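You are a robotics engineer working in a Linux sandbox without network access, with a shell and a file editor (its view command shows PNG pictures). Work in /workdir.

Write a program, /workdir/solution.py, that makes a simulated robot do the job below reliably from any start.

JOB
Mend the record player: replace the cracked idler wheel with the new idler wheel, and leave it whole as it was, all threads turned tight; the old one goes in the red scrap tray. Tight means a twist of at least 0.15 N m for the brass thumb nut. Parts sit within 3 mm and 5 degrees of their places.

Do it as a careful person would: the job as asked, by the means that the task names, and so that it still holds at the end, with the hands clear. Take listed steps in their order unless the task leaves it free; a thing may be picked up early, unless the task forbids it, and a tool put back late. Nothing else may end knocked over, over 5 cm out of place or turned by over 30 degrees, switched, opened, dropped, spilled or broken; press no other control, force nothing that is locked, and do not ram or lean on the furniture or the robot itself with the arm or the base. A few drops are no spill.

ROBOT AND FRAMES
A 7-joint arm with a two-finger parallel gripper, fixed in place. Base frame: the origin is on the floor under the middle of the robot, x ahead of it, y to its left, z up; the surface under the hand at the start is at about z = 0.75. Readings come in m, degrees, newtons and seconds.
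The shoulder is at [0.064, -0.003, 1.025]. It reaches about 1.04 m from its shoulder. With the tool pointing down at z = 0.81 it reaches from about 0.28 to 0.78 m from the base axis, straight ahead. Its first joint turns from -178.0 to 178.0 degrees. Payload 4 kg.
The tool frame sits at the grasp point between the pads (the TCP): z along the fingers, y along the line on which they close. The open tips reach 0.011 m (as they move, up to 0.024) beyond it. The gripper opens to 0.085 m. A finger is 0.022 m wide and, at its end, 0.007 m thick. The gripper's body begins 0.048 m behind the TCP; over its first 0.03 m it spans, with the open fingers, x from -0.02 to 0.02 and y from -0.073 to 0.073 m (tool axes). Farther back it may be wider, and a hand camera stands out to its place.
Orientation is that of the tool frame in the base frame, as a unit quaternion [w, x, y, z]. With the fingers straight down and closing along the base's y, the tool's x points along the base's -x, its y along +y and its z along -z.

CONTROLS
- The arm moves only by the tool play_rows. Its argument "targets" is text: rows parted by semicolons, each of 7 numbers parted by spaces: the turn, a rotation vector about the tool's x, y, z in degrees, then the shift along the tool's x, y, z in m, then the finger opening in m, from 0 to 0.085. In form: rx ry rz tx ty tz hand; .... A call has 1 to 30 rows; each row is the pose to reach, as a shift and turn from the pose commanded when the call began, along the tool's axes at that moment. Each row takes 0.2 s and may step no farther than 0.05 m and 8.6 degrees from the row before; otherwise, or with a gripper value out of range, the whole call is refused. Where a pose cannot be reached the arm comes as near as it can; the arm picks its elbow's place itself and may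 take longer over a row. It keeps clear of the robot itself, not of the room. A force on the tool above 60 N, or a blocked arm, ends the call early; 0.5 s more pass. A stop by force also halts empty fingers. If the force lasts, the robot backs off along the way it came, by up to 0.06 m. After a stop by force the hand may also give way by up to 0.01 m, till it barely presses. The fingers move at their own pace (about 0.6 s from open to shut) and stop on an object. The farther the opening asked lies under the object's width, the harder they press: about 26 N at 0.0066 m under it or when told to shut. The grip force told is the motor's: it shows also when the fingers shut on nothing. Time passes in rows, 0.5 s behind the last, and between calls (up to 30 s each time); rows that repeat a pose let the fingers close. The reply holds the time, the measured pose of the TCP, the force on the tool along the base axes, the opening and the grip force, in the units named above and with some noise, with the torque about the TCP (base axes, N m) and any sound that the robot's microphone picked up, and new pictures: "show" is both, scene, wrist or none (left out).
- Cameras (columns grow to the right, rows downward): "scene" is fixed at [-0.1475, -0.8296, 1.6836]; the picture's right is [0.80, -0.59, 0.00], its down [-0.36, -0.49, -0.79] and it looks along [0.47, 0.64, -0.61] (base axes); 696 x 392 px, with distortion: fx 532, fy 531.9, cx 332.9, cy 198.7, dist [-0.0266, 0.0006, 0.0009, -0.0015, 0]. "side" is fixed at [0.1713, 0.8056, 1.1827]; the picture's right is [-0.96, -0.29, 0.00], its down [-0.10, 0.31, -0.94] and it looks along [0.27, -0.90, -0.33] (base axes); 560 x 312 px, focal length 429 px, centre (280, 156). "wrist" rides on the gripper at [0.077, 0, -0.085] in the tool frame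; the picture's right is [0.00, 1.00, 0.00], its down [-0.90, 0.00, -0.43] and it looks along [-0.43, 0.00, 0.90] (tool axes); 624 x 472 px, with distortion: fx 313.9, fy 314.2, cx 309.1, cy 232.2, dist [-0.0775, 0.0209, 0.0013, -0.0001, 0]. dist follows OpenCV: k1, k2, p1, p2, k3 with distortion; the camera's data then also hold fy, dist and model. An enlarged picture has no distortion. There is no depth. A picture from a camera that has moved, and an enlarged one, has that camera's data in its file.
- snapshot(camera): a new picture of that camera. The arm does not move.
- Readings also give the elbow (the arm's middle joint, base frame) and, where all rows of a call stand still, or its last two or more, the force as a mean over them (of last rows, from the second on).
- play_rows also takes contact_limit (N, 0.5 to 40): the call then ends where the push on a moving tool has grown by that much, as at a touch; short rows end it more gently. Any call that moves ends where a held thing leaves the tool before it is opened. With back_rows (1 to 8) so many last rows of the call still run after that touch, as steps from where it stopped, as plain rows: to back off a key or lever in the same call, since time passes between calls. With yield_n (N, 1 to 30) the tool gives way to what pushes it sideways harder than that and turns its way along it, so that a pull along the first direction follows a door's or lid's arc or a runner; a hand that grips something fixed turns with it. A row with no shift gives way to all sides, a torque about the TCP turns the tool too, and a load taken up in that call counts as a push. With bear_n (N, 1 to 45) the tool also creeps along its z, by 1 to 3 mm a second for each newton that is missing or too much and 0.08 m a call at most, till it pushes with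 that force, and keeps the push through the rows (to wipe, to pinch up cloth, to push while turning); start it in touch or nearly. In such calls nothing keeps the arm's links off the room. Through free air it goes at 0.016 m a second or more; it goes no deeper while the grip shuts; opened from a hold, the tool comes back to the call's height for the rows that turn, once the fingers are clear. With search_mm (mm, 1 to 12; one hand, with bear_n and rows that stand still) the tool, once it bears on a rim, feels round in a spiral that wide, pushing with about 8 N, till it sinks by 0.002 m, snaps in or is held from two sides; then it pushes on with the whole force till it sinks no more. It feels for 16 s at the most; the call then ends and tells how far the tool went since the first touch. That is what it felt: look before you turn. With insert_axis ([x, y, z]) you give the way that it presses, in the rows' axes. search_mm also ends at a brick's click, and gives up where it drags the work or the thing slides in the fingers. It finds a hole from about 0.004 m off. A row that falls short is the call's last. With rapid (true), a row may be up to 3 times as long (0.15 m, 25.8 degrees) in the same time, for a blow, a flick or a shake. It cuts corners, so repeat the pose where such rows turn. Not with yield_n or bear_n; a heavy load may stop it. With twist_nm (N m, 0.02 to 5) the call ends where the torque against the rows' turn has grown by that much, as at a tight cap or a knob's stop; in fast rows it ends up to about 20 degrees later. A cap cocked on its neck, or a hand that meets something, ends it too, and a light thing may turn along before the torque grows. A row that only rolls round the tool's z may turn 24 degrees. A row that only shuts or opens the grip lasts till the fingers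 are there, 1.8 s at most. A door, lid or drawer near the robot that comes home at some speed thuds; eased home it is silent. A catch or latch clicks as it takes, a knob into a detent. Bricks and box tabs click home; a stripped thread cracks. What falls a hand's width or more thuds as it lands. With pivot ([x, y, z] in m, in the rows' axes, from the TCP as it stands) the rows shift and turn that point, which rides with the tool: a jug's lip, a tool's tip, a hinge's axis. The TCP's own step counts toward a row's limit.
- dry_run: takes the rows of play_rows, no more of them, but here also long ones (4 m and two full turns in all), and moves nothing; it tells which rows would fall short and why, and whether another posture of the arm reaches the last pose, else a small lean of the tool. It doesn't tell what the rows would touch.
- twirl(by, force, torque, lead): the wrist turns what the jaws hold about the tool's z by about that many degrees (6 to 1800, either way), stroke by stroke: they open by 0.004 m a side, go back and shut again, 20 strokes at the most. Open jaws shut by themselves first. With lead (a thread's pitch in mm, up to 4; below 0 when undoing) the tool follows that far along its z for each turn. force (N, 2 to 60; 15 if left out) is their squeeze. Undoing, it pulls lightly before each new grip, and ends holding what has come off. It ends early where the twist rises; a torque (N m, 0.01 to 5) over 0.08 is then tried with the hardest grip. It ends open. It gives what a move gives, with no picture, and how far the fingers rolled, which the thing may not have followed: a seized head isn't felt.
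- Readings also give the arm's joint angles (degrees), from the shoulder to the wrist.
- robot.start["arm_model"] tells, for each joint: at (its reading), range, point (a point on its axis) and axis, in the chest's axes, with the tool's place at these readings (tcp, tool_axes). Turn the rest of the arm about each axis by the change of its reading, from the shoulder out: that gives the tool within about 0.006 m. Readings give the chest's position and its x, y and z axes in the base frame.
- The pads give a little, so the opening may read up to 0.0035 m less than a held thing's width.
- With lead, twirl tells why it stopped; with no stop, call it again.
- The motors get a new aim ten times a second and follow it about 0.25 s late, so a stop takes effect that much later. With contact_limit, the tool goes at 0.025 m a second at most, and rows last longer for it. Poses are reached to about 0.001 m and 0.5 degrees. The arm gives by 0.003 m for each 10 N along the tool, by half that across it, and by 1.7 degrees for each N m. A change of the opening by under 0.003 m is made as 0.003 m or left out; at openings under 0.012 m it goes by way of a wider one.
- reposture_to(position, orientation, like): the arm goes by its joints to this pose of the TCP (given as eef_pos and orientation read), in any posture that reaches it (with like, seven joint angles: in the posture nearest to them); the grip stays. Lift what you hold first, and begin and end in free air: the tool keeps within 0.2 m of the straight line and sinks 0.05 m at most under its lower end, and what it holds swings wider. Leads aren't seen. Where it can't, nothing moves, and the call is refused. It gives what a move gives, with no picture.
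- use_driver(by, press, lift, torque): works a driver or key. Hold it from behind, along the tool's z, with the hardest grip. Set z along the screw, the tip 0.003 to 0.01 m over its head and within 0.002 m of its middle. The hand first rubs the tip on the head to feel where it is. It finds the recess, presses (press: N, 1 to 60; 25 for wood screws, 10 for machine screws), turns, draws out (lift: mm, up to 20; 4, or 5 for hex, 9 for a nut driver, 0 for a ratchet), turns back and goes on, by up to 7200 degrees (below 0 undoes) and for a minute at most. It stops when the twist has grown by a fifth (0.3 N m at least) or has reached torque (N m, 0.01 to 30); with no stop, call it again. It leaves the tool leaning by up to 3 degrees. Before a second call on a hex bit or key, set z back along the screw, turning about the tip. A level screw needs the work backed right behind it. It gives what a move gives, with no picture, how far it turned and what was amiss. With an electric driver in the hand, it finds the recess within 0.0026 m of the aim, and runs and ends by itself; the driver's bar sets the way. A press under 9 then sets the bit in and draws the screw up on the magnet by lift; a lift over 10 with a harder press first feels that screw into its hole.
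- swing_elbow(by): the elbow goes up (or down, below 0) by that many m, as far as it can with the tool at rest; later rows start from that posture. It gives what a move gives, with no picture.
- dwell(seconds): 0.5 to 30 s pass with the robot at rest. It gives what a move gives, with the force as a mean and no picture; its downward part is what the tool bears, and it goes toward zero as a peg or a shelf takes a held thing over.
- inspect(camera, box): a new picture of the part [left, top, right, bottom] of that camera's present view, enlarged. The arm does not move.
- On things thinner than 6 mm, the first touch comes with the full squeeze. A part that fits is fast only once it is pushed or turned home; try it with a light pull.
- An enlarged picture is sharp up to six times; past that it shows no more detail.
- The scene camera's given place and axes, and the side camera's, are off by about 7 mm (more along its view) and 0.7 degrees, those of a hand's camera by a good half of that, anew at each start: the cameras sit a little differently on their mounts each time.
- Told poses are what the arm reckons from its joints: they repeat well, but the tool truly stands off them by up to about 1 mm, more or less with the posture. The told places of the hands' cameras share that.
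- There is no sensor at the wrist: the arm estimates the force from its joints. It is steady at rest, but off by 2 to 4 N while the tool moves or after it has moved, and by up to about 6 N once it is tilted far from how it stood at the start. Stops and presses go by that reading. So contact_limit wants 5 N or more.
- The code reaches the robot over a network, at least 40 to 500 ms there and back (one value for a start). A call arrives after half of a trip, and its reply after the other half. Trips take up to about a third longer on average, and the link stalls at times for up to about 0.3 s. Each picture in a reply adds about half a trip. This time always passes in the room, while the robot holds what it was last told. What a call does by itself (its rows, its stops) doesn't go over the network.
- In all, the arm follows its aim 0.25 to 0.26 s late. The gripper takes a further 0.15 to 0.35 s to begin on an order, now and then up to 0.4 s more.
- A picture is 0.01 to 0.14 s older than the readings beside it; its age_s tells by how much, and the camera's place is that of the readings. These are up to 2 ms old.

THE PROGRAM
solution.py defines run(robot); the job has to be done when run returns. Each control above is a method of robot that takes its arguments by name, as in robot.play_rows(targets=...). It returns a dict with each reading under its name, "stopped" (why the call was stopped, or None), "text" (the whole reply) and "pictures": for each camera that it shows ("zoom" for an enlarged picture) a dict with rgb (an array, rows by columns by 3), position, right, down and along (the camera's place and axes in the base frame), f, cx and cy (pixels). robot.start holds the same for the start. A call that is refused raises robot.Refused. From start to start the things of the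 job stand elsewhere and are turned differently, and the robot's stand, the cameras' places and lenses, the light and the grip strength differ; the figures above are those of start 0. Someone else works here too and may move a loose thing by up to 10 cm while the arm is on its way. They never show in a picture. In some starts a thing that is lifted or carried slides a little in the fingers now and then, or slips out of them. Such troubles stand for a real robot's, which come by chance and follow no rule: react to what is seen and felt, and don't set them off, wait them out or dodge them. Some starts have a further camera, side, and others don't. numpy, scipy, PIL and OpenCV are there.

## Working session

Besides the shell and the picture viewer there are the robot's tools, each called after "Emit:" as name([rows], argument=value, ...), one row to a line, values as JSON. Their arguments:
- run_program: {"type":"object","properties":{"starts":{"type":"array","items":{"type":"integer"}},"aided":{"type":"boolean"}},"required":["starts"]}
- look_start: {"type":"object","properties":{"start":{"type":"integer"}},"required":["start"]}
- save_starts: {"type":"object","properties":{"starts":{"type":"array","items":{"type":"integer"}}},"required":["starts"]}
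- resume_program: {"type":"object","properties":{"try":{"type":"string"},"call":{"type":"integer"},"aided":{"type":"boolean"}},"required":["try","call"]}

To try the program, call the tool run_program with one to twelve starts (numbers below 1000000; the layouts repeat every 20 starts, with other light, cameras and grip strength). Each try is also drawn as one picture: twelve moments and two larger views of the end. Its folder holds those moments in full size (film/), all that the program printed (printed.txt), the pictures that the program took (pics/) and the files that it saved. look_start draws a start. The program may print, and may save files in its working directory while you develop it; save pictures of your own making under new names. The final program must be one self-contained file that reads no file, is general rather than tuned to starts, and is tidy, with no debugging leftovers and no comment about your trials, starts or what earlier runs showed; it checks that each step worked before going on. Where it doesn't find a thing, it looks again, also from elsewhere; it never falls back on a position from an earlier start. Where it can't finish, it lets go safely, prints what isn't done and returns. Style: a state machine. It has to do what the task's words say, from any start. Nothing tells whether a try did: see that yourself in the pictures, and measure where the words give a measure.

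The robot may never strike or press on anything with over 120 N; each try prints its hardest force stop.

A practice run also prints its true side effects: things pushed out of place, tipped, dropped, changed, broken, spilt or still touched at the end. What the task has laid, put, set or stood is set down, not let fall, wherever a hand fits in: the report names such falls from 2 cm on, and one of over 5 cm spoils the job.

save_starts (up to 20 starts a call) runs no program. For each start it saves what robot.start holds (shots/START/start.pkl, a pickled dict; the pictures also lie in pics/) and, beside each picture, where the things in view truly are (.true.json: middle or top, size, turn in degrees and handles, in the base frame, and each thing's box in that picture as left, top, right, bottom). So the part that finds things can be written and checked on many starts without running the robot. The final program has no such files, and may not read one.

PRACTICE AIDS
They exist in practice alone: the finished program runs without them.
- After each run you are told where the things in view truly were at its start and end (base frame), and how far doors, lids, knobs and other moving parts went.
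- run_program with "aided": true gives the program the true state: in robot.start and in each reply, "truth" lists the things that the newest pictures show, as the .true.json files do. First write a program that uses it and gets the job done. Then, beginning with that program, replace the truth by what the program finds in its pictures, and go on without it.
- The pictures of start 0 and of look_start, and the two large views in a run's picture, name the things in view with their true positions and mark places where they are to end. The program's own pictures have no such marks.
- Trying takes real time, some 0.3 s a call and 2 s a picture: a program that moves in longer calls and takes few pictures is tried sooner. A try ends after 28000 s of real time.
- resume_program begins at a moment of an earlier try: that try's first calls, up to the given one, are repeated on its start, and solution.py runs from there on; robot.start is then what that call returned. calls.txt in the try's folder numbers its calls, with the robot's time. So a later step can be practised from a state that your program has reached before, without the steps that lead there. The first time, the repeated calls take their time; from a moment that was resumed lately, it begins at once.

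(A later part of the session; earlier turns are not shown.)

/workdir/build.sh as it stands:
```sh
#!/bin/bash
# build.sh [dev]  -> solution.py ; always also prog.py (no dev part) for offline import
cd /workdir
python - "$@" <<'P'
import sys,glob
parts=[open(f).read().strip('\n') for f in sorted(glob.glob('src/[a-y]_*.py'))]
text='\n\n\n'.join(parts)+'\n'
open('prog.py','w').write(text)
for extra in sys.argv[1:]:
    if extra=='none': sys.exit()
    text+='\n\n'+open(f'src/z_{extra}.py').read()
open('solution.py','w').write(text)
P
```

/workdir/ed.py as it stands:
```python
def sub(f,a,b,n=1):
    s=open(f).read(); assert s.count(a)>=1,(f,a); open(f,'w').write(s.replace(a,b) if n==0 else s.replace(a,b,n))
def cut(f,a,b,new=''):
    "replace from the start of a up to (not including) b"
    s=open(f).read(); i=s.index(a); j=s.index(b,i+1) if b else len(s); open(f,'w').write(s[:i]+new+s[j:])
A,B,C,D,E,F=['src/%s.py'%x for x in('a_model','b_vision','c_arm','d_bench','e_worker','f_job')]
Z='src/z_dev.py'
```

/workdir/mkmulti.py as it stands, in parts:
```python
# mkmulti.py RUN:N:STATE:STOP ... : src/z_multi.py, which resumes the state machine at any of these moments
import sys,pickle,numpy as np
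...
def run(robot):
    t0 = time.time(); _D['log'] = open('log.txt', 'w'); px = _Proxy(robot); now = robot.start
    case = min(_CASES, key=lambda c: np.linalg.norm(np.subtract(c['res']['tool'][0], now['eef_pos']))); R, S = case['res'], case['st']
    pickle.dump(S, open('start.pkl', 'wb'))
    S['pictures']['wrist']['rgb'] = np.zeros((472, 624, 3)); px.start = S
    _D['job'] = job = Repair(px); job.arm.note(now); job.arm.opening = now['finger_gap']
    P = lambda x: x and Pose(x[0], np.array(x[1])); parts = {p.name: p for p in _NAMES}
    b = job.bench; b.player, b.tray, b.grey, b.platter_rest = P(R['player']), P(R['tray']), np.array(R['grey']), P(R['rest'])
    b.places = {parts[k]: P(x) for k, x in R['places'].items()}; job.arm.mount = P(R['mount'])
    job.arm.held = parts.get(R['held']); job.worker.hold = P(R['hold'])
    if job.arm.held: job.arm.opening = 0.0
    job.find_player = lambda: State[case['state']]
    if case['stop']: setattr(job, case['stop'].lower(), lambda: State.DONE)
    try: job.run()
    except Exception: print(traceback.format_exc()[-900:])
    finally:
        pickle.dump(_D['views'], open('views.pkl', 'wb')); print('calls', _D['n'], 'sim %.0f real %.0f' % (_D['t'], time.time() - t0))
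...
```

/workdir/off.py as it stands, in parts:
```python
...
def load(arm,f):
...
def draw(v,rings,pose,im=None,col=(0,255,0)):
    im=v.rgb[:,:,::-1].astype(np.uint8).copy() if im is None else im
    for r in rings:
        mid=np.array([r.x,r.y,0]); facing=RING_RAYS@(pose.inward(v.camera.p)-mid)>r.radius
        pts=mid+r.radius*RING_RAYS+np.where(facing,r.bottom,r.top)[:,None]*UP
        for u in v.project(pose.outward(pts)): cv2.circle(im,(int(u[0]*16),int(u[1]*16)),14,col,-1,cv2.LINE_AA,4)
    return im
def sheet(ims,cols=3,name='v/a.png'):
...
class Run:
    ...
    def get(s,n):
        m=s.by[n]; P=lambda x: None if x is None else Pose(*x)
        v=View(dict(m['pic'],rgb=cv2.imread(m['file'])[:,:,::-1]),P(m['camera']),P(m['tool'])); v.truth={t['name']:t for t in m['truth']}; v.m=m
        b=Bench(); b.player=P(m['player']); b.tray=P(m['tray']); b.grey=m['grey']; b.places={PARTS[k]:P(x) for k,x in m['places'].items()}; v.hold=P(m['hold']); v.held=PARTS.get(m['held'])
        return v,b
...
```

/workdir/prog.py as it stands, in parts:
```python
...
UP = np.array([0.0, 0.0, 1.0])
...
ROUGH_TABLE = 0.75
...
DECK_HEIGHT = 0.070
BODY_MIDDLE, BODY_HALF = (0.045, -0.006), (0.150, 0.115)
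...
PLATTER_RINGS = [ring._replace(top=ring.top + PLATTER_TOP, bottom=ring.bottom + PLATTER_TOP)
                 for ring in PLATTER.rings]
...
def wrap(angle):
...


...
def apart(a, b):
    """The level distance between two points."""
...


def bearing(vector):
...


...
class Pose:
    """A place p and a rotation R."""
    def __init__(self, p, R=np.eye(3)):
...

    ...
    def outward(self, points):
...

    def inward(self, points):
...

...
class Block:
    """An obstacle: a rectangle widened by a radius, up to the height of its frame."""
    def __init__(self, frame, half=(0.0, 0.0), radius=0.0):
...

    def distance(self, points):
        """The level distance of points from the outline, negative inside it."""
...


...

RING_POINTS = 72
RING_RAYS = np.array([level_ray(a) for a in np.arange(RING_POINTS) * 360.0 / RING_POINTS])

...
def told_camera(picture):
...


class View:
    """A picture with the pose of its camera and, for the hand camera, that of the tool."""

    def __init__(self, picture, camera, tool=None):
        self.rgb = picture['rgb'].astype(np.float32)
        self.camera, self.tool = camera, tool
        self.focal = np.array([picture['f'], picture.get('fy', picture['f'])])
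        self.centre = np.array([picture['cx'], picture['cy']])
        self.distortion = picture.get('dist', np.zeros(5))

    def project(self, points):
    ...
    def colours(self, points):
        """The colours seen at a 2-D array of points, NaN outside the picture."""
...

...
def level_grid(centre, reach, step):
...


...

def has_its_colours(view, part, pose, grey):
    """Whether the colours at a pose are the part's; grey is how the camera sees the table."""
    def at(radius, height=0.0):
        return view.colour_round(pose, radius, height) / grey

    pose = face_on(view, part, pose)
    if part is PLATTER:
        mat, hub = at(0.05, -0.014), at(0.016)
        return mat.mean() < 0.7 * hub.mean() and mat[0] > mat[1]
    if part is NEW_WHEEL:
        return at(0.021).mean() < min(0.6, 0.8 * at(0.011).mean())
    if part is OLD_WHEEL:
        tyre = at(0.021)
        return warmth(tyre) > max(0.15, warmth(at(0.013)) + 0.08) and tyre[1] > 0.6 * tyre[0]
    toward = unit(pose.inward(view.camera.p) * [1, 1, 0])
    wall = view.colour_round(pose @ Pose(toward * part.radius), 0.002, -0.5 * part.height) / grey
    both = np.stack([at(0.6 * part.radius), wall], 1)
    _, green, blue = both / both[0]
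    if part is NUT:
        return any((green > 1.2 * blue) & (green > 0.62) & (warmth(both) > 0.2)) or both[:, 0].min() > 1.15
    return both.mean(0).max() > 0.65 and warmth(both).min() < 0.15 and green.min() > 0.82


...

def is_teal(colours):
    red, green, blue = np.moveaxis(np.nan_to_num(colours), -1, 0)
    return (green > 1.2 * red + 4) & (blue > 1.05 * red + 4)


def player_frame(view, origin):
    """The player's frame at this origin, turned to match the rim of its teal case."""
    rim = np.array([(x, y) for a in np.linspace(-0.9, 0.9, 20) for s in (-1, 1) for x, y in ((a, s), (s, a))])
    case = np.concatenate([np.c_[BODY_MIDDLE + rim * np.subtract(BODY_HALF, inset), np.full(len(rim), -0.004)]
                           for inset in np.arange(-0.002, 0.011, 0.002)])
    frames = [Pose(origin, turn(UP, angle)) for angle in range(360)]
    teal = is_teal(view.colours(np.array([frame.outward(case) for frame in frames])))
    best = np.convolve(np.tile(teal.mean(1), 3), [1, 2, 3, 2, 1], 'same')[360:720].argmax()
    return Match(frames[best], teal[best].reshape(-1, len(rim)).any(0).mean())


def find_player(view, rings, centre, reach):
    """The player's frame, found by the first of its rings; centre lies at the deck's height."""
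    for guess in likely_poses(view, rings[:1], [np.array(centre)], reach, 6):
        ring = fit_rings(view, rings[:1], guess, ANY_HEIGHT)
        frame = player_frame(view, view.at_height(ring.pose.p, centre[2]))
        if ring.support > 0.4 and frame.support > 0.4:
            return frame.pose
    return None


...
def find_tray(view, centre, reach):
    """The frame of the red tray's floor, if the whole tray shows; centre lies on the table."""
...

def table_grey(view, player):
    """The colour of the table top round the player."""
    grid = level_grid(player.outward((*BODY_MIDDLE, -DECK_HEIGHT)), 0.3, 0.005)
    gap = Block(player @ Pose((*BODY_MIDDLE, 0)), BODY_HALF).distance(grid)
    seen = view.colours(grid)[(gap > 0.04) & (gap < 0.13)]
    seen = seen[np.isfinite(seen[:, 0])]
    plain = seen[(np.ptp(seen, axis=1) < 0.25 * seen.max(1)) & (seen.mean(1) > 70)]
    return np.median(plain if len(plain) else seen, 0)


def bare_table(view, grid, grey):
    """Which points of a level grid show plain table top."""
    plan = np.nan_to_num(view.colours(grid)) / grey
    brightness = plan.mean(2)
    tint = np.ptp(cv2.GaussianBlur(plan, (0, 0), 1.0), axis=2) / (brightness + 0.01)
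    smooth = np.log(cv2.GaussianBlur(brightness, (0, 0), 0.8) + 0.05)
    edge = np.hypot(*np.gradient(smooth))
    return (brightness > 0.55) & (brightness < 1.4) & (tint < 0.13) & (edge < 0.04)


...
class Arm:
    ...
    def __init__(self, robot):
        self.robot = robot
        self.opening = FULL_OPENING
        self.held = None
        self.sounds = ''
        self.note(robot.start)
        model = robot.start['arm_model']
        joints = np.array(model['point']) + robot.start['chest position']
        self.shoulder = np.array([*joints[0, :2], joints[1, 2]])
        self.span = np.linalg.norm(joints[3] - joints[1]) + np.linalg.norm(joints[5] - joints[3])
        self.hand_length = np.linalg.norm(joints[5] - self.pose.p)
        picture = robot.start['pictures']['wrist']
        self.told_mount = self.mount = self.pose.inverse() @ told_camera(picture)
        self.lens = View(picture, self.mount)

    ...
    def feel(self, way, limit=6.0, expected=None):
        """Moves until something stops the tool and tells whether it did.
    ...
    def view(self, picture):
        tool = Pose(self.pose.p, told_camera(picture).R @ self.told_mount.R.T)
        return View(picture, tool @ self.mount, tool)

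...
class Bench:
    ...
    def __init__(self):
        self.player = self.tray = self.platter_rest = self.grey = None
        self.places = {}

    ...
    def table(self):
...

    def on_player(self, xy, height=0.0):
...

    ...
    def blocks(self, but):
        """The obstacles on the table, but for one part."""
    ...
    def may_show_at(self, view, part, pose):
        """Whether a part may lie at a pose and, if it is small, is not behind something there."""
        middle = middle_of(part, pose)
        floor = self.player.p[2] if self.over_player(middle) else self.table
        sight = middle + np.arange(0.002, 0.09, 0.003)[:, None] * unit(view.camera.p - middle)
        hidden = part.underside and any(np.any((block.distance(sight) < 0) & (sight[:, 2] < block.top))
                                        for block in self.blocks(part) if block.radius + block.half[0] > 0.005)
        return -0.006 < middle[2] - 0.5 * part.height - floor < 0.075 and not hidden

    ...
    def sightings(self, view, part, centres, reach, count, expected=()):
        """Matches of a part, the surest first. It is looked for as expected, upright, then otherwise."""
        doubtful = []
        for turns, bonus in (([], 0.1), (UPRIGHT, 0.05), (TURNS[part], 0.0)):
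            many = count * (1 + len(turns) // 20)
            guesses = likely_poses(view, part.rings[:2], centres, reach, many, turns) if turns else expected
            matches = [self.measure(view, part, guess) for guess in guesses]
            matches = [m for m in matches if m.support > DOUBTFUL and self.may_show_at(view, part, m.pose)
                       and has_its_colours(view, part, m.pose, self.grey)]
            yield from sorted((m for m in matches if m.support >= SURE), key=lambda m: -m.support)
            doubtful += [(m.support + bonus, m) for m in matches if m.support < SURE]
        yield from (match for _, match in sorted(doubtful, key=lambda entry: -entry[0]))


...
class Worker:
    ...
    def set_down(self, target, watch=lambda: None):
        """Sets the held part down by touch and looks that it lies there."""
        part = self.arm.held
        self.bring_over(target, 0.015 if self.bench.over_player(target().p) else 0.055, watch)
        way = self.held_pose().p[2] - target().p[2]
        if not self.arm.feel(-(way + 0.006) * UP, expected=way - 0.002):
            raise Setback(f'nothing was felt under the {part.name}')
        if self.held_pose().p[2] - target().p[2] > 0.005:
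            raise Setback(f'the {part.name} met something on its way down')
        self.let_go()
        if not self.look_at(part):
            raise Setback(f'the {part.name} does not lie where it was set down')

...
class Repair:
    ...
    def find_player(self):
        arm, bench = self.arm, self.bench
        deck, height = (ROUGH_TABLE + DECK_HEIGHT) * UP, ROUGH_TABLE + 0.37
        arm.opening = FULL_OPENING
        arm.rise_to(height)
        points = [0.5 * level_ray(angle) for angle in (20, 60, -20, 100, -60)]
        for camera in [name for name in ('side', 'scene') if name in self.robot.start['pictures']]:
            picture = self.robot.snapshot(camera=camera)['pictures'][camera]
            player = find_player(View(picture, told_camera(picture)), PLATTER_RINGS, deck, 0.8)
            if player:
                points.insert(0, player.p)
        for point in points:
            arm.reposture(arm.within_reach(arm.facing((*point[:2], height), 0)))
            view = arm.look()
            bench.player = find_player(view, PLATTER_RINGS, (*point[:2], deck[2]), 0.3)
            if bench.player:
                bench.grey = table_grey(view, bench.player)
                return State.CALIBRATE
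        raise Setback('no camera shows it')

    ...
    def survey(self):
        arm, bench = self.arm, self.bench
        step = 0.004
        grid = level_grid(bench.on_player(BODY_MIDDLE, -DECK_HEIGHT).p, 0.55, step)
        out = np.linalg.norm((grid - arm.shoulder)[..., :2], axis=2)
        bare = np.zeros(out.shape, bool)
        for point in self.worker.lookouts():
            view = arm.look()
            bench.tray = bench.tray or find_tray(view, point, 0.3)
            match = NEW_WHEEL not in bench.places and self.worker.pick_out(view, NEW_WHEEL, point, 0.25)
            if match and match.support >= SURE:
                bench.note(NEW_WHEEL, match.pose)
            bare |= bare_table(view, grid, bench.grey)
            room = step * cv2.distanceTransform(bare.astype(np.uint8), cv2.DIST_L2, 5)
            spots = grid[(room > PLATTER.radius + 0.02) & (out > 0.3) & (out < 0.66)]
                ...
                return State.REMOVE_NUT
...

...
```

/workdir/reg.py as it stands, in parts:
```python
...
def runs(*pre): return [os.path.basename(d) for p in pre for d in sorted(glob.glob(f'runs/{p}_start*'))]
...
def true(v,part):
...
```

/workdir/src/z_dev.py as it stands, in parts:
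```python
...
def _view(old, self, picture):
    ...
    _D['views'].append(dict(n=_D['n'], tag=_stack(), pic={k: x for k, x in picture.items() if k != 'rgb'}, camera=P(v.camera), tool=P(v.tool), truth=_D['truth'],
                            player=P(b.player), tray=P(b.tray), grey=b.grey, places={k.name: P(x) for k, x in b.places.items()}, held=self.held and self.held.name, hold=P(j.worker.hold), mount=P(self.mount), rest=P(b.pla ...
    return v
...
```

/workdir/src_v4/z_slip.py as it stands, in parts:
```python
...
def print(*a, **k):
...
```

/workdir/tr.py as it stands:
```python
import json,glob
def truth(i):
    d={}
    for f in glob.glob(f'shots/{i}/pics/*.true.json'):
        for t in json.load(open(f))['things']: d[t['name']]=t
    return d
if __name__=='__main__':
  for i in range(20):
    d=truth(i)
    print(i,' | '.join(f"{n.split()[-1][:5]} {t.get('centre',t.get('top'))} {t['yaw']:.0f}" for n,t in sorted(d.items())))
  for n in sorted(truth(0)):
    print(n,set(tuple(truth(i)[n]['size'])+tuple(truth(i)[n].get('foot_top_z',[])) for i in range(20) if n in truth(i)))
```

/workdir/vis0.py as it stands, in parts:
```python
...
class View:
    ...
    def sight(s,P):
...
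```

View /workdir/v/a.png

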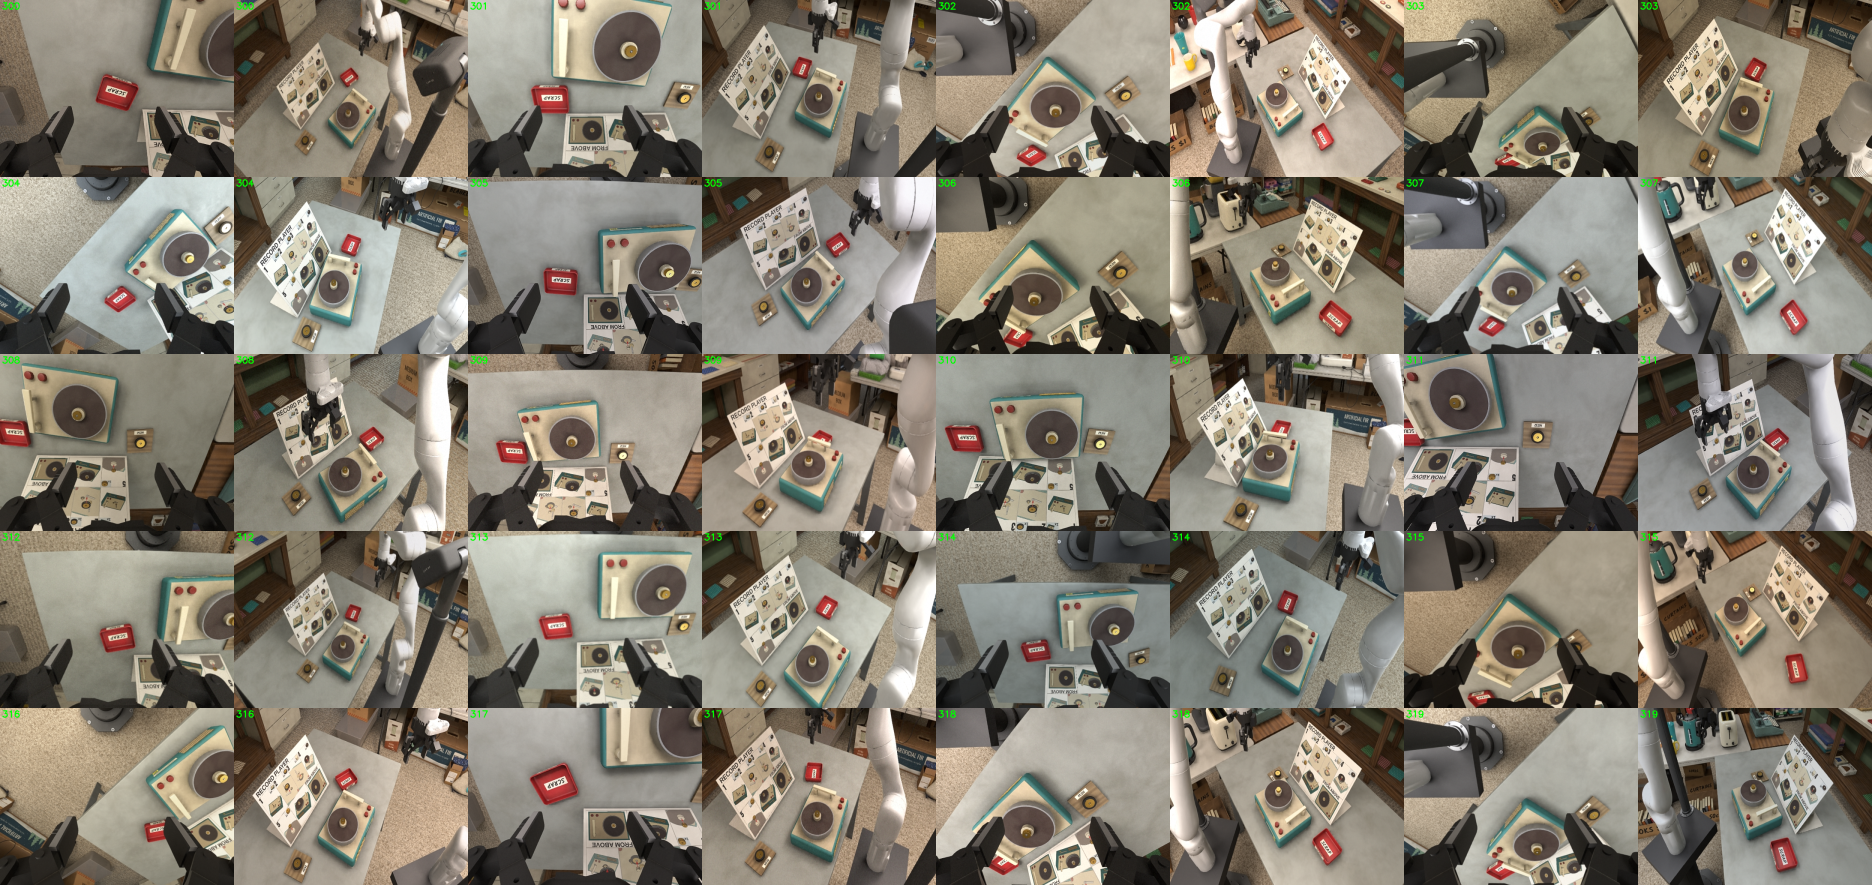

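```bash
cd /workdir; python - <<'P'
from ed import *
sub(B,'''    def __init__(self, picture, camera, tool=None):
        self.rgb = picture['rgb'].astype(np.float32)''','''    def __init__(self, picture, camera, tool=None, balance=1.0):
        self.rgb = (picture['rgb'] * balance).astype(np.float32)''')
sub(B,"""RING_POINTS = 72
""","""# The hand camera's colours are balanced so that the table top has this grey.
TABLE_GREY = 160.0

RING_POINTS = 72
""")
sub(B,'''def has_its_colours(view, part, pose, grey):
    """Whether the colours at a pose are the part's; grey is how the camera sees the table."""''','''def has_its_colours(view, part, pose):
    """Whether the colours at a pose are the part's."""''')
sub(B,"radius, height) / grey","radius, height) / TABLE_GREY"); sub(B,"-0.5 * part.height) / grey","-0.5 * part.height) / TABLE_GREY")
cut(B,"def table_grey(view, player):","    brightness = plan.mean(2)",'''def table_colour(view, player):
    """The commonest colour on the table beside and behind the player."""
    grid = level_grid(player.outward((*BODY_MIDDLE, -DECK_HEIGHT)), 0.3, 0.01)
    gap = Block(player @ Pose((*BODY_MIDDLE, 0)), BODY_HALF).distance(grid)
    seen = view.colours(grid)[(gap > 0.04) & (gap < 0.14) & (player.inward(grid)[..., 1] > -0.08)]
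    seen = seen[np.isfinite(seen[:, 0])] + 1.0
    ratios = np.log(seen[:, None] / seen)
    alike = (np.ptp(ratios, axis=2) < 0.06) & (np.abs(ratios.mean(2)) < 0.25)
    return np.median(seen[alike[alike.sum(1).argmax()]], 0)


def bare_table(view, grid):
    """Which points of a level grid show plain table top."""
    plan = np.nan_to_num(view.colours(grid)) / TABLE_GREY
''')
sub(C,"        self.sounds = ''\n","        self.sounds = ''\n        self.balance = np.ones(3)\n")
sub(C,"View(picture, tool @ self.mount, tool)","View(picture, tool @ self.mount, tool, self.balance)")
sub(D,"self.platter_rest = self.grey = None","self.platter_rest = None"); sub(D,"m.pose, self.grey)","m.pose)")
cut(D,"        hidden = part.underside and any","        return -0.006","""        hidden = part.underside and any(np.any((block.distance(sight) < 0) & (sight[:, 2] < block.top))
                                        for block in self.blocks(part) if max(block.radius, *block.half) > 0.005)
""")
sub(D,"""        hidden = part.underside and any(np.any((block.distance(sight) < 0) & (sight[:, 2] < block.top))
                                        for block in self.blocks(part) if max(block.radius, *block.half) > 0.005)
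""","""        bulky = [block for block in self.blocks(part) if block.radius + block.half[0] > 0.005]
        hidden = part.underside and any(np.any((block.distance(sight) < 0) & (sight[:, 2] < block.top))
                                        for block in bulky)
""")
sub(F,"bench.grey = table_grey(view, bench.player)","arm.balance *= TABLE_GREY / table_colour(view, bench.player)")
sub(F,"bare_table(view, grid, bench.grey)","bare_table(view, grid)")
sub(E,"arm.feel(-(way + 0.006) * UP","arm.feel(-(way + 0.010) * UP")
sub(Z,"grey=b.grey","grey=TABLE_GREY / self.balance")
sub('off.py',"P(m['camera']),P(m['tool'])); v.truth","P(m['camera']),P(m['tool']),1.0 if m['grey'] is None else TABLE_GREY/m['grey']); v.truth")
sub('off.py',"v.rgb[:,:,::-1].astype(np.uint8).copy()","np.clip(v.rgb[:,:,::-1],0,255).astype(np.uint8).copy()")
sub('mkmulti.py',"b.player, b.tray, b.grey, b.platter_rest = P(R['player']), P(R['tray']), np.array(R['grey']), P(R['rest'])","b.player, b.tray, job.arm.balance, b.platter_rest = P(R['player']), P(R['tray']), TABLE_GREY / np.array(R['grey']), P(R['rest'])")
P
./build.sh none; grep -n "grey" prog.py; cat sh.py; cat > w1.py <<'P'
from reg import *
# table colour + player + tray + bare table under artificial casts
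for d in runs('030','019'):
    r=Run(d); ms=[m for m in r.meta if 'find_player' in m['tag']]; m=ms[-1]
    v0,_=r.get(m['n']); sv=[x for x in r.meta if x['tag'].endswith('survey.look')][:3]; b=r.get(sv[0]['n'])[1]
    raw=v0.rgb.copy(); own=table_colour(v0,b.player); out=[]
    for g in (None,(210,165,115),(120,95,68),(70,72,70),(135,160,195),(235,235,235)):
        gain=np.ones(3) if g is None else np.array(g)/own
        v0.rgb=np.clip(raw*gain,0,255).astype(np.float32)
        p=find_player(v0,PLATTER_RINGS,b.player.p+(0.02,0.02,0),0.3)
        if p is None: out.append('NOPLAYER'); continue
        c=table_colour(v0,p); bal=TABLE_GREY/c
        grid=level_grid(b.on_player(BODY_MIDDLE,-DECK_HEIGHT).p,0.55,0.004); bare=np.zeros(grid.shape[:2],bool); tray=None
        for x in sv:
            v,_=r.get(x['n']); v.rgb=(np.clip(v.rgb*x['grey']/TABLE_GREY*gain,0,255)*bal).astype(np.float32)
            bare|=bare_table(v,grid); tray=tray or find_tray(v,np.array([*v.tool.p[:2],b.table]),0.3)
        room=0.004*cv2.distanceTransform(bare.astype(np.uint8),cv2.DIST_L2,5)
        out.append('%+.0f/%.2f/%d/%s'%(wrap(bearing(p.R[:,0])-bearing(b.player.R[:,0])),(c/own/gain).mean(),(room>0.105).sum(),'T' if tray else '-'))
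    print(d[-8:],sv[0]['grey'].round(),own.round(),*out,flush=True)
P
time python w1.py
```

```text
196:# The hand camera's colours are balanced so that the table top has this grey.
from off import *
import sys
ims=[]
for a in sys.argv[2:]:
    if 'start' in a: r=Run(a); d=a
    else: ims.append(label(r.get(int(a))[0].rgb[:,:,::-1].astype(np.uint8).copy(),d[-7:]+' '+a))
sheet(ims,int(sys.argv[1]))
start212 [168. 164. 157.] [167. 165. 159.] +0/1.00/2706/T NOPLAYER NOPLAYER +0/1.01/2706/T +0/1.00/2706/T +0/1.00/2739/T
start213 [173. 168. 158.] [172. 168. 159.] +0/1.00/2614/T NOPLAYER NOPLAYER +0/1.01/2614/T +0/1.00/2614/T +0/1.00/3029/T
start214 [104.  90.  78.] [165. 144. 119.] +1/1.00/2324/T NOPLAYER NOPLAYER +0/1.01/2476/T +0/1.00/3137/T +0/1.00/5878/T
start215 [187. 178. 166.] [187. 178. 166.] +0/1.00/1337/T NOPLAYER NOPLAYER +0/1.01/1337/T +0/1.00/1337/T +0/1.00/1337/T
start216 [174. 173. 161.] [172. 173. 162.] -1/1.00/2168/T NOPLAYER NOPLAYER -1/1.01/2168/T +0/1.00/2168/T +0/1.00/2168/T
start217 [166. 160. 145.] [167. 162. 147.] +0/1.00/1814/T NOPLAYER NOPLAYER +0/1.01/1838/T +0/1.00/2437/T +0/1.00/3255/T
start218 [184. 183. 183.] [178. 179. 178.] +0/1.00/1189/T NOPLAYER NOPLAYER +0/1.01/1189/T +0/1.00/1189/T +0/1.00/1186/T
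start219 [126. 133. 133.] [121. 128. 128.] +0/1.00/1521/T NOPLAYER NOPLAYER +0/1.01/1527/T -1/1.00/1527/T +0/1.00/1615/T
start220 [152. 143. 121.] [154. 145. 124.] +0/1.00/1585/T NOPLAYER NOPLAYER +0/1.01/1616/T +0/1.00/2113/T +0/1.00/3288/T
start221 [153. 154. 150.] [151. 155. 152.] +0/1.00/1992/T NOPLAYER NOPLAYER +0/1.01/1996/T +0/1.00/2235/T -1/1.00/2851/T
start223 [154. 151. 140.] [146. 144. 133.] +0/1.00/1259/T NOPLAYER NOPLAYER +0/1.00/1259/T -1/0.99/1259/T -1/1.01/1278/T
start225 [149. 154. 155.] [138. 144. 145.] +0/1.02/1530/T NOPLAYER NOPLAYER +0/1.03/1559/T +0/1.02/1669/T +0/1.02/2962/T
_start12 [179. 174. 157.] [169. 165. 151.] +0/1.00/2428/T NOPLAYER NOPLAYER +0/1.01/2428/T +0/1.00/2428/T +0/1.00/2452/T
_start13 [165. 158. 142.] [165. 158. 143.] +0/1.00/2780/T NOPLAYER NOPLAYER -1/1.01/2790/T -1/1.00/2780/T +0/1.00/2798/T
_start14 [156. 155. 137.] [157. 156. 138.] +0/1.00/3036/T NOPLAYER NOPLAYER +0/1.01/3036/T +0/1.00/3038/T +0/1.00/3175/T
_start15 [190. 191. 186.] [189. 192. 188.] +0/1.00/1060/T NOPLAYER NOPLAYER +0/1.01/1060/T +0/1.00/1060/T +0/1.00/1059/T
_start16 [166. 165. 157.] [164. 165. 158.] +0/1.00/2101/T NOPLAYER NOPLAYER +0/1.01/2101/T +0/1.00/2101/T +0/1.00/2112/T
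_start17 [185. 181. 168.] [185. 184. 172.] +0/1.00/2491/T NOPLAYER NOPLAYER +0/1.01/2579/T +0/1.00/2591/T +0/1.00/4120/T
_start18 [207. 206. 191.] [193. 193. 180.] +1/1.01/1158/T NOPLAYER NOPLAYER +1/1.01/1158/T +1/1.02/1155/T +1/1.01/1322/T
_start19 [198. 200. 194.] [187. 190. 185.] +1/1.00/1455/T NOPLAYER NOPLAYER +0/1.01/1455/T +0/1.00/1455/T +1/1.00/1513/T
_start27 [168. 162. 150.] [166. 163. 152.] +0/1.00/1473/T NOPLAYER NOPLAYER +0/1.01/1473/T +0/1.00/1473/T +0/1.00/1529/T
_start41 [173. 164. 147.] [172. 164. 148.] +0/1.00/2395/T NOPLAYER NOPLAYER +1/1.01/2395/T +0/1.00/2395/T +1/1.00/2603/T
_start63 [147. 146. 140.] [137. 136. 130.] +0/1.00/1520/T NOPLAYER NOPLAYER +0/1.01/1520/T +0/1.00/1520/T +0/1.02/1566/T
_start86 [171. 169. 158.] [167. 169. 160.] +0/1.00/1246/T NOPLAYER NOPLAYER +0/1.01/1246/T +0/1.00/1246/T +0/1.00/1246/T
real	0m54.668s
user	1m4.572s
sys	0m3.921s
```

```bash
cd /workdir; python - <<'P'
from ed import *
cut(B,"def is_teal(colours):","def player_frame",'''def is_teal(colours):
    """Which of these colours are teal beside the usual one, whatever the camera's cast."""
    red, green, blue = np.moveaxis(np.nan_to_num(colours / np.nanmedian(colours, (0, 1))), -1, 0)
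    return np.minimum(green, blue) > 1.3 * red + 0.03


''')
P
./build.sh none; cat > w2.py <<'P'
from off import *
from tr import truth
import json
# player from the fixed cameras: place error and support
for i in list(range(20))+list(range(300,320)):
    st=pickle.load(open(f'shots/{i}/start.pkl','rb')); out=[]
    T=[t for c in st['pictures'] for t in (lambda j:j['things'] if isinstance(j,dict) else j)(json.load(open(f'shots/{i}/pics/000_{c}.true.json'))) if 'platter' in t['name']]
    c0=np.array(T[0].get('centre',T[0].get('middle')))
    for c in ('scene','side'):
        if c in st['pictures']:
            pic=st['pictures'][c]; v=View(pic,told_camera(pic)); p=find_player(v,PLATTER_RINGS,(ROUGH_TABLE+DECK_HEIGHT)*UP,0.8)
            out.append('%s %s'%(c[:2],p and '%.0f/%.2f'%(1000*apart(p.p,c0),player_frame(v,p.p).support)))
    print(i,*out,end=' | ',flush=True)
P
(python w1.py | cut -c1-200 | awk '{print $1,$8,$9,$10,$11,$12,$13}' > w1.out &  python w2.py; wait); echo; cat w1.out
```

```text
0 sc 9/0.50 si 5/0.50 | 1 sc 15/0.50 si 10/0.50 | 2 sc 24/0.50 si 16/0.50 | 3 sc 9/0.50 si 20/0.45 | 4 sc 16/0.50 si 8/0.50 | 5 sc 17/0.50 si 20/0.47 | 6 sc 4/0.50 si 17/0.49 | 7 sc 24/0.50 si 19/0.50 | 8 sc 10/0.50 si 30/0.49 | 9 sc 15/0.50 si 12/0.50 | 10 sc 15/0.50 si 19/0.44 | 11 sc 4/0.50 si 13/0.50 | 12 sc 24/0.50 si 4/0.50 | 13 sc 5/0.50 si 11/0.49 | 14 sc 5/0.60 si None | 15 sc 8/0.50 si 7/0.50 | 16 sc 8/0.50 si 2/0.50 | 17 sc 7/0.50 si 12/0.50 | 18 sc 17/0.50 si 6/0.50 | 19 sc 14/0.50 si 13/0.50 | 300 sc 9/0.50 si 9/0.50 | 301 sc 18/0.50 si 7/0.50 | 302 sc 22/0.50 si 5/0.50 | 303 sc 7/0.53 si 29/0.49 | 304 sc 17/0.60 si None | 305 sc 26/0.50 si None | 306 sc 7/0.50 si 4/0.50 | 307 sc 14/0.50 si 27/0.50 | 308 sc 4/0.50 si 11/0.41 | 309 sc 12/0.50 si 2/0.49 | 310 sc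 14/0.50 si 16/0.50 | 311 sc 13/0.50 si 2/0.50 | 312 sc 7/0.50 si 10/0.50 | 313 sc 11/0.50 si None | 314 sc 7/0.53 si 26/0.47 | 315 sc 6/0.50 si 20/0.49 | 316 sc 12/0.50 si 19/0.49 | 317 sc 12/0.50 si 20/0.49 | 318 sc 8/0.50 si 15/0.49 | 319 sc 15/0.50 si None | 
start212 -1/1.00/2706/T -1/1.00/2706/T -1/1.00/2706/T -1/1.00/2706/T -1/1.00/2706/T -1/1.00/2739/T
start213 -1/1.00/2614/T -1/1.00/2618/T -1/1.01/2614/T -1/1.01/2614/T -1/1.00/2614/T -1/1.00/3029/T
start214 +1/1.00/2324/T +1/1.00/2248/T +1/1.00/2384/T +1/1.01/2476/T +1/1.00/3137/T +1/1.00/5879/T
start215 -1/1.00/1337/T -1/1.00/1337/T -1/1.01/1337/T -1/1.01/1337/T -1/1.00/1337/T -1/1.00/1337/T
start216 -1/1.00/2168/T -1/1.00/2168/T -1/1.01/2168/T -1/1.01/2168/T -1/1.00/2168/T -1/1.00/2168/T
start217 +0/1.00/1814/T +0/1.00/1792/T +0/1.01/1816/T +0/1.01/1838/T +0/1.00/2437/T +0/1.00/3255/T
start218 +0/1.00/1189/T +0/1.00/1189/T +0/1.01/1189/T +0/1.01/1189/T +0/1.00/1189/T +0/1.00/1186/T
start219 +0/1.00/1521/T +0/1.00/1473/T +0/1.00/1527/T +0/1.01/1527/T +0/1.00/1527/T +0/1.00/1615/T
start220 +0/1.00/1585/T +0/1.00/1565/T +0/1.00/1603/T +0/1.01/1616/T +0/1.00/2113/T +0/1.00/3288/T
start221 +0/1.00/1992/T +0/1.00/1994/T +0/1.00/1994/T +0/1.01/1996/T +0/1.00/2235/T +0/1.00/2851/T
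start223 -1/0.99/1259/T -1/0.99/1259/T -1/1.00/1259/T -1/1.01/1259/T -1/0.99/1259/T +0/1.01/1283/T
start225 +0/1.02/1530/T +0/1.02/1413/T +0/1.03/1559/T +0/1.03/1559/T +0/1.02/1669/T +0/1.02/2962/T
_start12 +0/1.00/2428/T +0/1.00/2428/T +0/1.00/2428/T +0/1.01/2428/T +0/1.00/2428/T +0/1.00/2452/T
_start13 +0/1.00/2780/T +0/1.00/2790/T +0/1.01/2790/T +0/1.01/2790/T +0/1.00/2780/T +0/1.00/2798/T
_start14 +0/1.00/3036/T +0/1.00/3038/T +0/1.00/3033/T +1/1.01/3038/T +0/1.00/3038/T +0/1.00/3175/T
_start15 +0/1.00/1060/T +0/1.00/1060/T +0/1.01/1060/T +0/1.01/1060/T +0/1.00/1060/T +0/1.00/1059/T
_start16 +0/1.00/2101/T +0/1.00/2100/T +0/1.01/2101/T +0/1.01/2101/T +0/1.00/2101/T +0/1.00/2112/T
_start17 +0/1.00/2491/T +0/1.00/2054/T +0/1.01/2576/T +0/1.01/2579/T +0/1.00/2591/T +0/1.00/4120/T
_start18 +1/1.01/1158/T +1/1.01/1143/T +1/1.01/1158/T +1/1.01/1158/T +1/1.02/1155/T +1/1.01/1322/T
_start19 +0/1.00/1455/T +0/1.00/1455/T +0/1.01/1455/T +0/1.01/1455/T +0/1.00/1455/T +0/1.00/1513/T
_start27 +0/1.00/1473/T +0/1.00/1473/T +0/1.01/1473/T +0/1.01/1473/T +0/1.00/1473/T +0/1.00/1529/T
_start41 +0/1.00/2395/T +0/1.00/2395/T +0/1.01/2395/T +0/1.01/2395/T +0/1.00/2395/T +0/1.00/2603/T
_start63 +0/1.00/1520/T +0/1.00/1520/T +0/1.00/1520/T +0/1.01/1520/T +0/1.00/1520/T +0/1.02/1566/T
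_start86 +0/1.00/1246/T +0/1.00/1246/T +0/1.00/1246/T +0/1.01/1246/T +0/1.00/1246/T +0/1.00/1246/T
```

```bash
cd /workdir; cat > w3.py <<'P'
from reg import *
for d in runs('030','019','020'):
    r=Run(d); m=[m for m in r.meta if 'find_player' in m['tag']][-1]; v0,_=r.get(m['n'])
    sv=[x for x in r.meta if x['tag'].endswith('survey.look')][0]; b=r.get(sv['n'])[1]
    c=[x for x in r.meta if 'calibrate' in x['tag']][0]; v1,_=r.get(c['n']); v1.camera=v1.tool@Pose(*sv['mount'])
    tr=[x for x in r.meta if 'scrap' in x['tag']][-1]; late=r.get(tr['n'])[1].player
    p=find_player(v0,PLATTER_RINGS,b.player.p+(0.02,0.02,0),0.3); f=player_frame(v1,b.player.p)
    print(d[9:],'%.2f %.2f yaw err %+.1f (old %+.1f)'%(player_frame(v0,p.p).support,f.support,wrap(bearing(f.pose.R[:,0])-bearing(late.R[:,0])),wrap(bearing(b.player.R[:,0])-bearing(late.R[:,0]))),end=' | ')
P
python w3.py; sed -i 's/r.get(int(a))\[0\].rgb\[:,:,::-1\].astype/np.clip(r.get(int(a))[0].rgb[:,:,::-1],0,255).astype/' sh.py; cat q4.py
```

```text
212 0.81 0.79 yaw err -0.0 (old -0.0) | 213 0.91 0.69 yaw err -0.1 (old -0.1) | 214 0.59 0.69 yaw err +0.2 (old -0.8) | 215 0.51 0.55 yaw err +0.2 (old +0.2) | 216 0.84 0.76 yaw err -0.8 (old +0.2) | 217 0.56 0.57 yaw err +0.1 (old +0.1) | 218 0.79 0.80 yaw err +0.1 (old +0.1) | 219 0.90 0.69 yaw err -0.7 (old +0.3) | 220 0.50 0.53 yaw err -0.3 (old -0.3) | 221 0.50 0.50 yaw err +0.3 (old +0.3) | 223 0.50 0.50 yaw err -0.3 (old +0.7) | 225 0.55 0.64 yaw err +0.3 (old +0.3) | 12 0.50 0.50 yaw err +0.0 (old +0.0) | 13 0.65 0.57 yaw err -0.1 (old +0.9) | 14 0.71 0.78 yaw err -0.8 (old +0.2) | 15 0.59 0.68 yaw err -0.0 (old -0.0) | 16 0.82 0.68 yaw err -0.5 (old -0.5) | 17 0.60 0.57 yaw err -0.1 (old -0.1) | 18 0.65 0.64 yaw err +0.3 (old -0.7) | 19 0.56 0.50 yaw err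 -0.1 (old -0.1) | 27 0.78 0.56 yaw err -0.2 (old -0.2) | 41 0.61 0.51 yaw err +6.0 (old +6.0) | 63 0.55 0.53 yaw err +0.0 (old +0.0) | 86 0.59 0.71 yaw err -0.1 (old -0.1) | 100 0.57 0.53 yaw err +0.1 (old -0.9) | 102 0.56 0.56 yaw err +0.3 (old -0.7) | 103 0.49 0.50 yaw err +0.1 (old -0.9) | 104 0.71 0.60 yaw err +0.2 (old +0.2) | 105 0.50 0.60 yaw err -0.6 (old +0.4) | 106 0.54 0.59 yaw err -0.7 (old +0.3) | 107 0.82 0.74 yaw err -0.1 (old -0.1) | 108 0.72 0.59 yaw err +0.4 (old -0.6) | 109 0.53 0.51 yaw err +0.2 (old +0.2) | 110 0.78 0.72 yaw err -0.2 (old -0.2) | 111 0.53 0.53 yaw err -0.9 (old +0.1) | 41 0.60 0.51 yaw err -0.1 (old -0.1) | # regression of look_at on saved views, starting from the guess that the program had
from reg import *
import time
S=collections.defaultdict(list)
for d in runs(*sys.argv[1:]):
    r=Run(d); L={}
    for l in open(f'runs/{d}/log.txt'):
        m=re.match(r'\s*(\d+) +\S+ +LOOK',l)
        if m: L[int(m.group(1))]=l.strip()
    for n,(kind,part) in looks(d).items():
        if n not in r.by or kind!='LOOK': continue
        v,b=r.get(n); c,tilt=true(v,part)
        if c is None: continue
        g=Pose(c+part.height/2*UP+np.random.default_rng(n).normal(size=3)*0.001); t=time.time()
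        if abs(v.project(c)-v.centre*0-[312,236]).max()>150: continue
        m=next(b.sightings(v,part,[g.p],0.01,8,[g]),None); t=time.time()-t
        if m is None: print(d,n,part.name,'NONE',tilt,L[n][10:130]); continue
        e=1e3*(middle_of(part,m.pose)-c)
        if np.hypot(*e[:2])>2 or abs(e[2])>2.5 or abs(m.pose.tilt-tilt)>5: print(d,n,part.name,'%.2f'%m.support,mm(e/1e3),round(m.pose.tilt),tilt,L[n][10:150])
        else: S[part.name].append([m.support,*e,m.pose.tilt-tilt,t])
np.set_printoptions(precision=2,suppress=True)
for k,a in S.items(): a=np.array(a); print(k,len(a),'support',np.percentile(a[:,0],[0,10,50]),'mean',a[:,1:].mean(0),'sd',a[:,1:].std(0))
```

```bash
cd /workdir; cat > w4.py <<'P'
from reg import *
ims=[]
for d in ('030_start221','030_start212','020_start103'):
    r=Run(d); m=[m for m in r.meta if 'find_player' in m['tag']][-1]; v,_=r.get(m['n'])
    sv=[x for x in r.meta if x['tag'].endswith('survey.look')][0]; b=r.get(sv['n'])[1]
    p=find_player(v,PLATTER_RINGS,b.player.p+(0.02,0.02,0),0.3)
    rim = np.array([(x, y) for a in np.linspace(-0.9, 0.9, 20) for s in (-1, 1) for x, y in ((a, s), (s, a))])
    im=cv2.resize(v.rgb[:,:,::-1].astype(np.uint8),None,fx=2,fy=2)
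    for inset in (-0.002,0.010):
        for u in v.project(p.outward(np.c_[BODY_MIDDLE + rim * np.subtract(BODY_HALF, inset), np.full(len(rim), -0.004)])): cv2.circle(im,(int(2*u[0]+1),int(2*u[1]+1)),1,(0,0,255),-1)
    u=2*v.project(p.outward((*BODY_MIDDLE,0))); x=int(u[0])-390; y=max(0,int(u[1])-295); ims.append(im[y:y+590,x:x+780])
sheet(ims,3)
P
python w4.py
```

```text
(no output)
```

View /workdir/v/a.png

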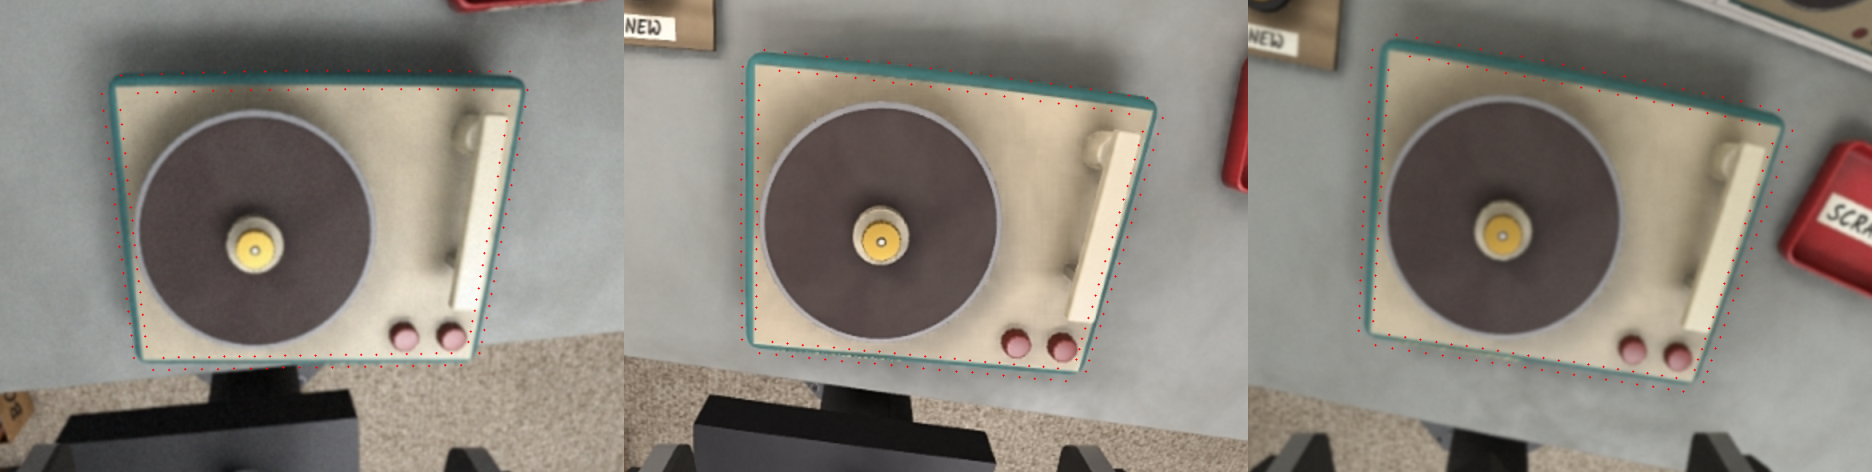

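```bash
cd /workdir; python - <<'P'
from ed import *
sub(B,"> 1.3 * red + 0.03","> 1.22 * red + 0.03"); sub(B,"frame.support > 0.4:","frame.support > 0.35:")
P
./build.sh dev slip; (python w2.py > w2.out; python w3.py > w3.out) & python q4.py 030 | cut -c1-200; wait; tr '|' '\n' < w2.out | awk '{print $3,$5}' | tr '\n' ' ' ; echo; tr '|' '\n' < w3.out | awk '{print $2,$6}' | tr '\n' ' '
```

```text
030_start214 245 new idler wheel NONE 0    LOOK new idler wheel False [None] | err [-0.4 -0.9 -1.2] tilt 0
030_start214 254 new idler wheel 0.47 [-0.0, -1.0, -1.4] 64 0    LOOK new idler wheel False [(0.49, 64)] | err [-0.5 -0.6 -0.0] tilt 0
030_start214 257 new idler wheel NONE 0    LOOK new idler wheel False [None] | err [-0.0 -1.0 -1.3] tilt 0
thumb nut 108 support [0.81 0.85 0.89] mean [-0.03 -0.19 -0.43  0.    0.04] sd [0.54 0.44 0.43 0.   0.02]
platter 48 support [0.87 0.89 0.91] mean [ 0.06 -0.08 -0.41  0.13  0.02] sd [0.43 0.47 0.39 0.07 0.01]
keeper cap 48 support [0.67 0.75 0.9 ] mean [-0.02 -0.35 -0.25  0.    0.17] sd [0.49 0.4  0.39 0.   0.6 ]
cracked idler wheel 24 support [0.84 0.85 0.89] mean [-0.1  -0.24 -0.46  0.71  0.02] sd [0.54 0.39 0.39 0.59 0.01]
new idler wheel 24 support [0.97 0.98 0.99] mean [-0.02 -0.19 -0.6   0.17  0.02] sd [0.42 0.5  0.37 0.07 0.01]
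9/0.50 5/0.50 15/0.50 10/0.50 24/0.50 16/0.50 9/0.50 20/0.51 16/0.50 8/0.50 17/0.51 20/0.49 4/0.50 17/0.50 24/0.50 19/0.51 10/0.51 30/0.50 15/0.50 12/0.50 15/0.50 19/0.51 4/0.50 13/0.50 24/0.50 4/0.50 5/0.50 11/0.50 5/0.70 44/0.36 8/0.50 7/0.53 8/0.50 2/0.50 7/0.50 12/0.50 17/0.50 6/0.50 14/0.50 13/0.50 9/0.50 9/0.50 18/0.51 7/0.50 22/0.50 5/0.50 7/0.62 29/0.50 17/0.72 23/0.49 26/0.50 10/0.49 7/0.50 4/0.50 14/0.50 27/0.50 4/0.50 11/0.44 12/0.50 2/0.50 14/0.50 16/0.50 13/0.50 2/0.50 7/0.50 10/0.50 11/0.50 3/0.47 7/0.61 26/0.49 6/0.50 20/0.49 12/0.51 19/0.50 12/0.53 20/0.49 8/0.50 15/0.50 15/0.50 13/0.46   
0.96 -0.0 0.97 -0.1 0.78 +0.2 0.54 +0.2 0.95 +0.2 0.69 -0.9 0.96 +0.1 0.95 -0.7 0.51 -0.3 0.62 +0.3 0.61 +0.7 0.71 +0.3 0.54 +0.0 0.89 +0.9 0.88 +0.2 0.86 -0.0 0.94 -0.5 0.79 -0.1 0.94 -0.7 0.84 -0.1 0.95 -0.2 0.79 +6.0 0.85 +0.0 0.82 -0.1 0.81 -0.9 0.88 -0.7 0.54 -0.9 0.91 +0.2 0.72 -0.6 0.75 -0.7 0.95 -0.1 0.96 +0.4 0.62 +0.2 0.95 -1.2 0.64 +0.1 0.76 -0.1   
```

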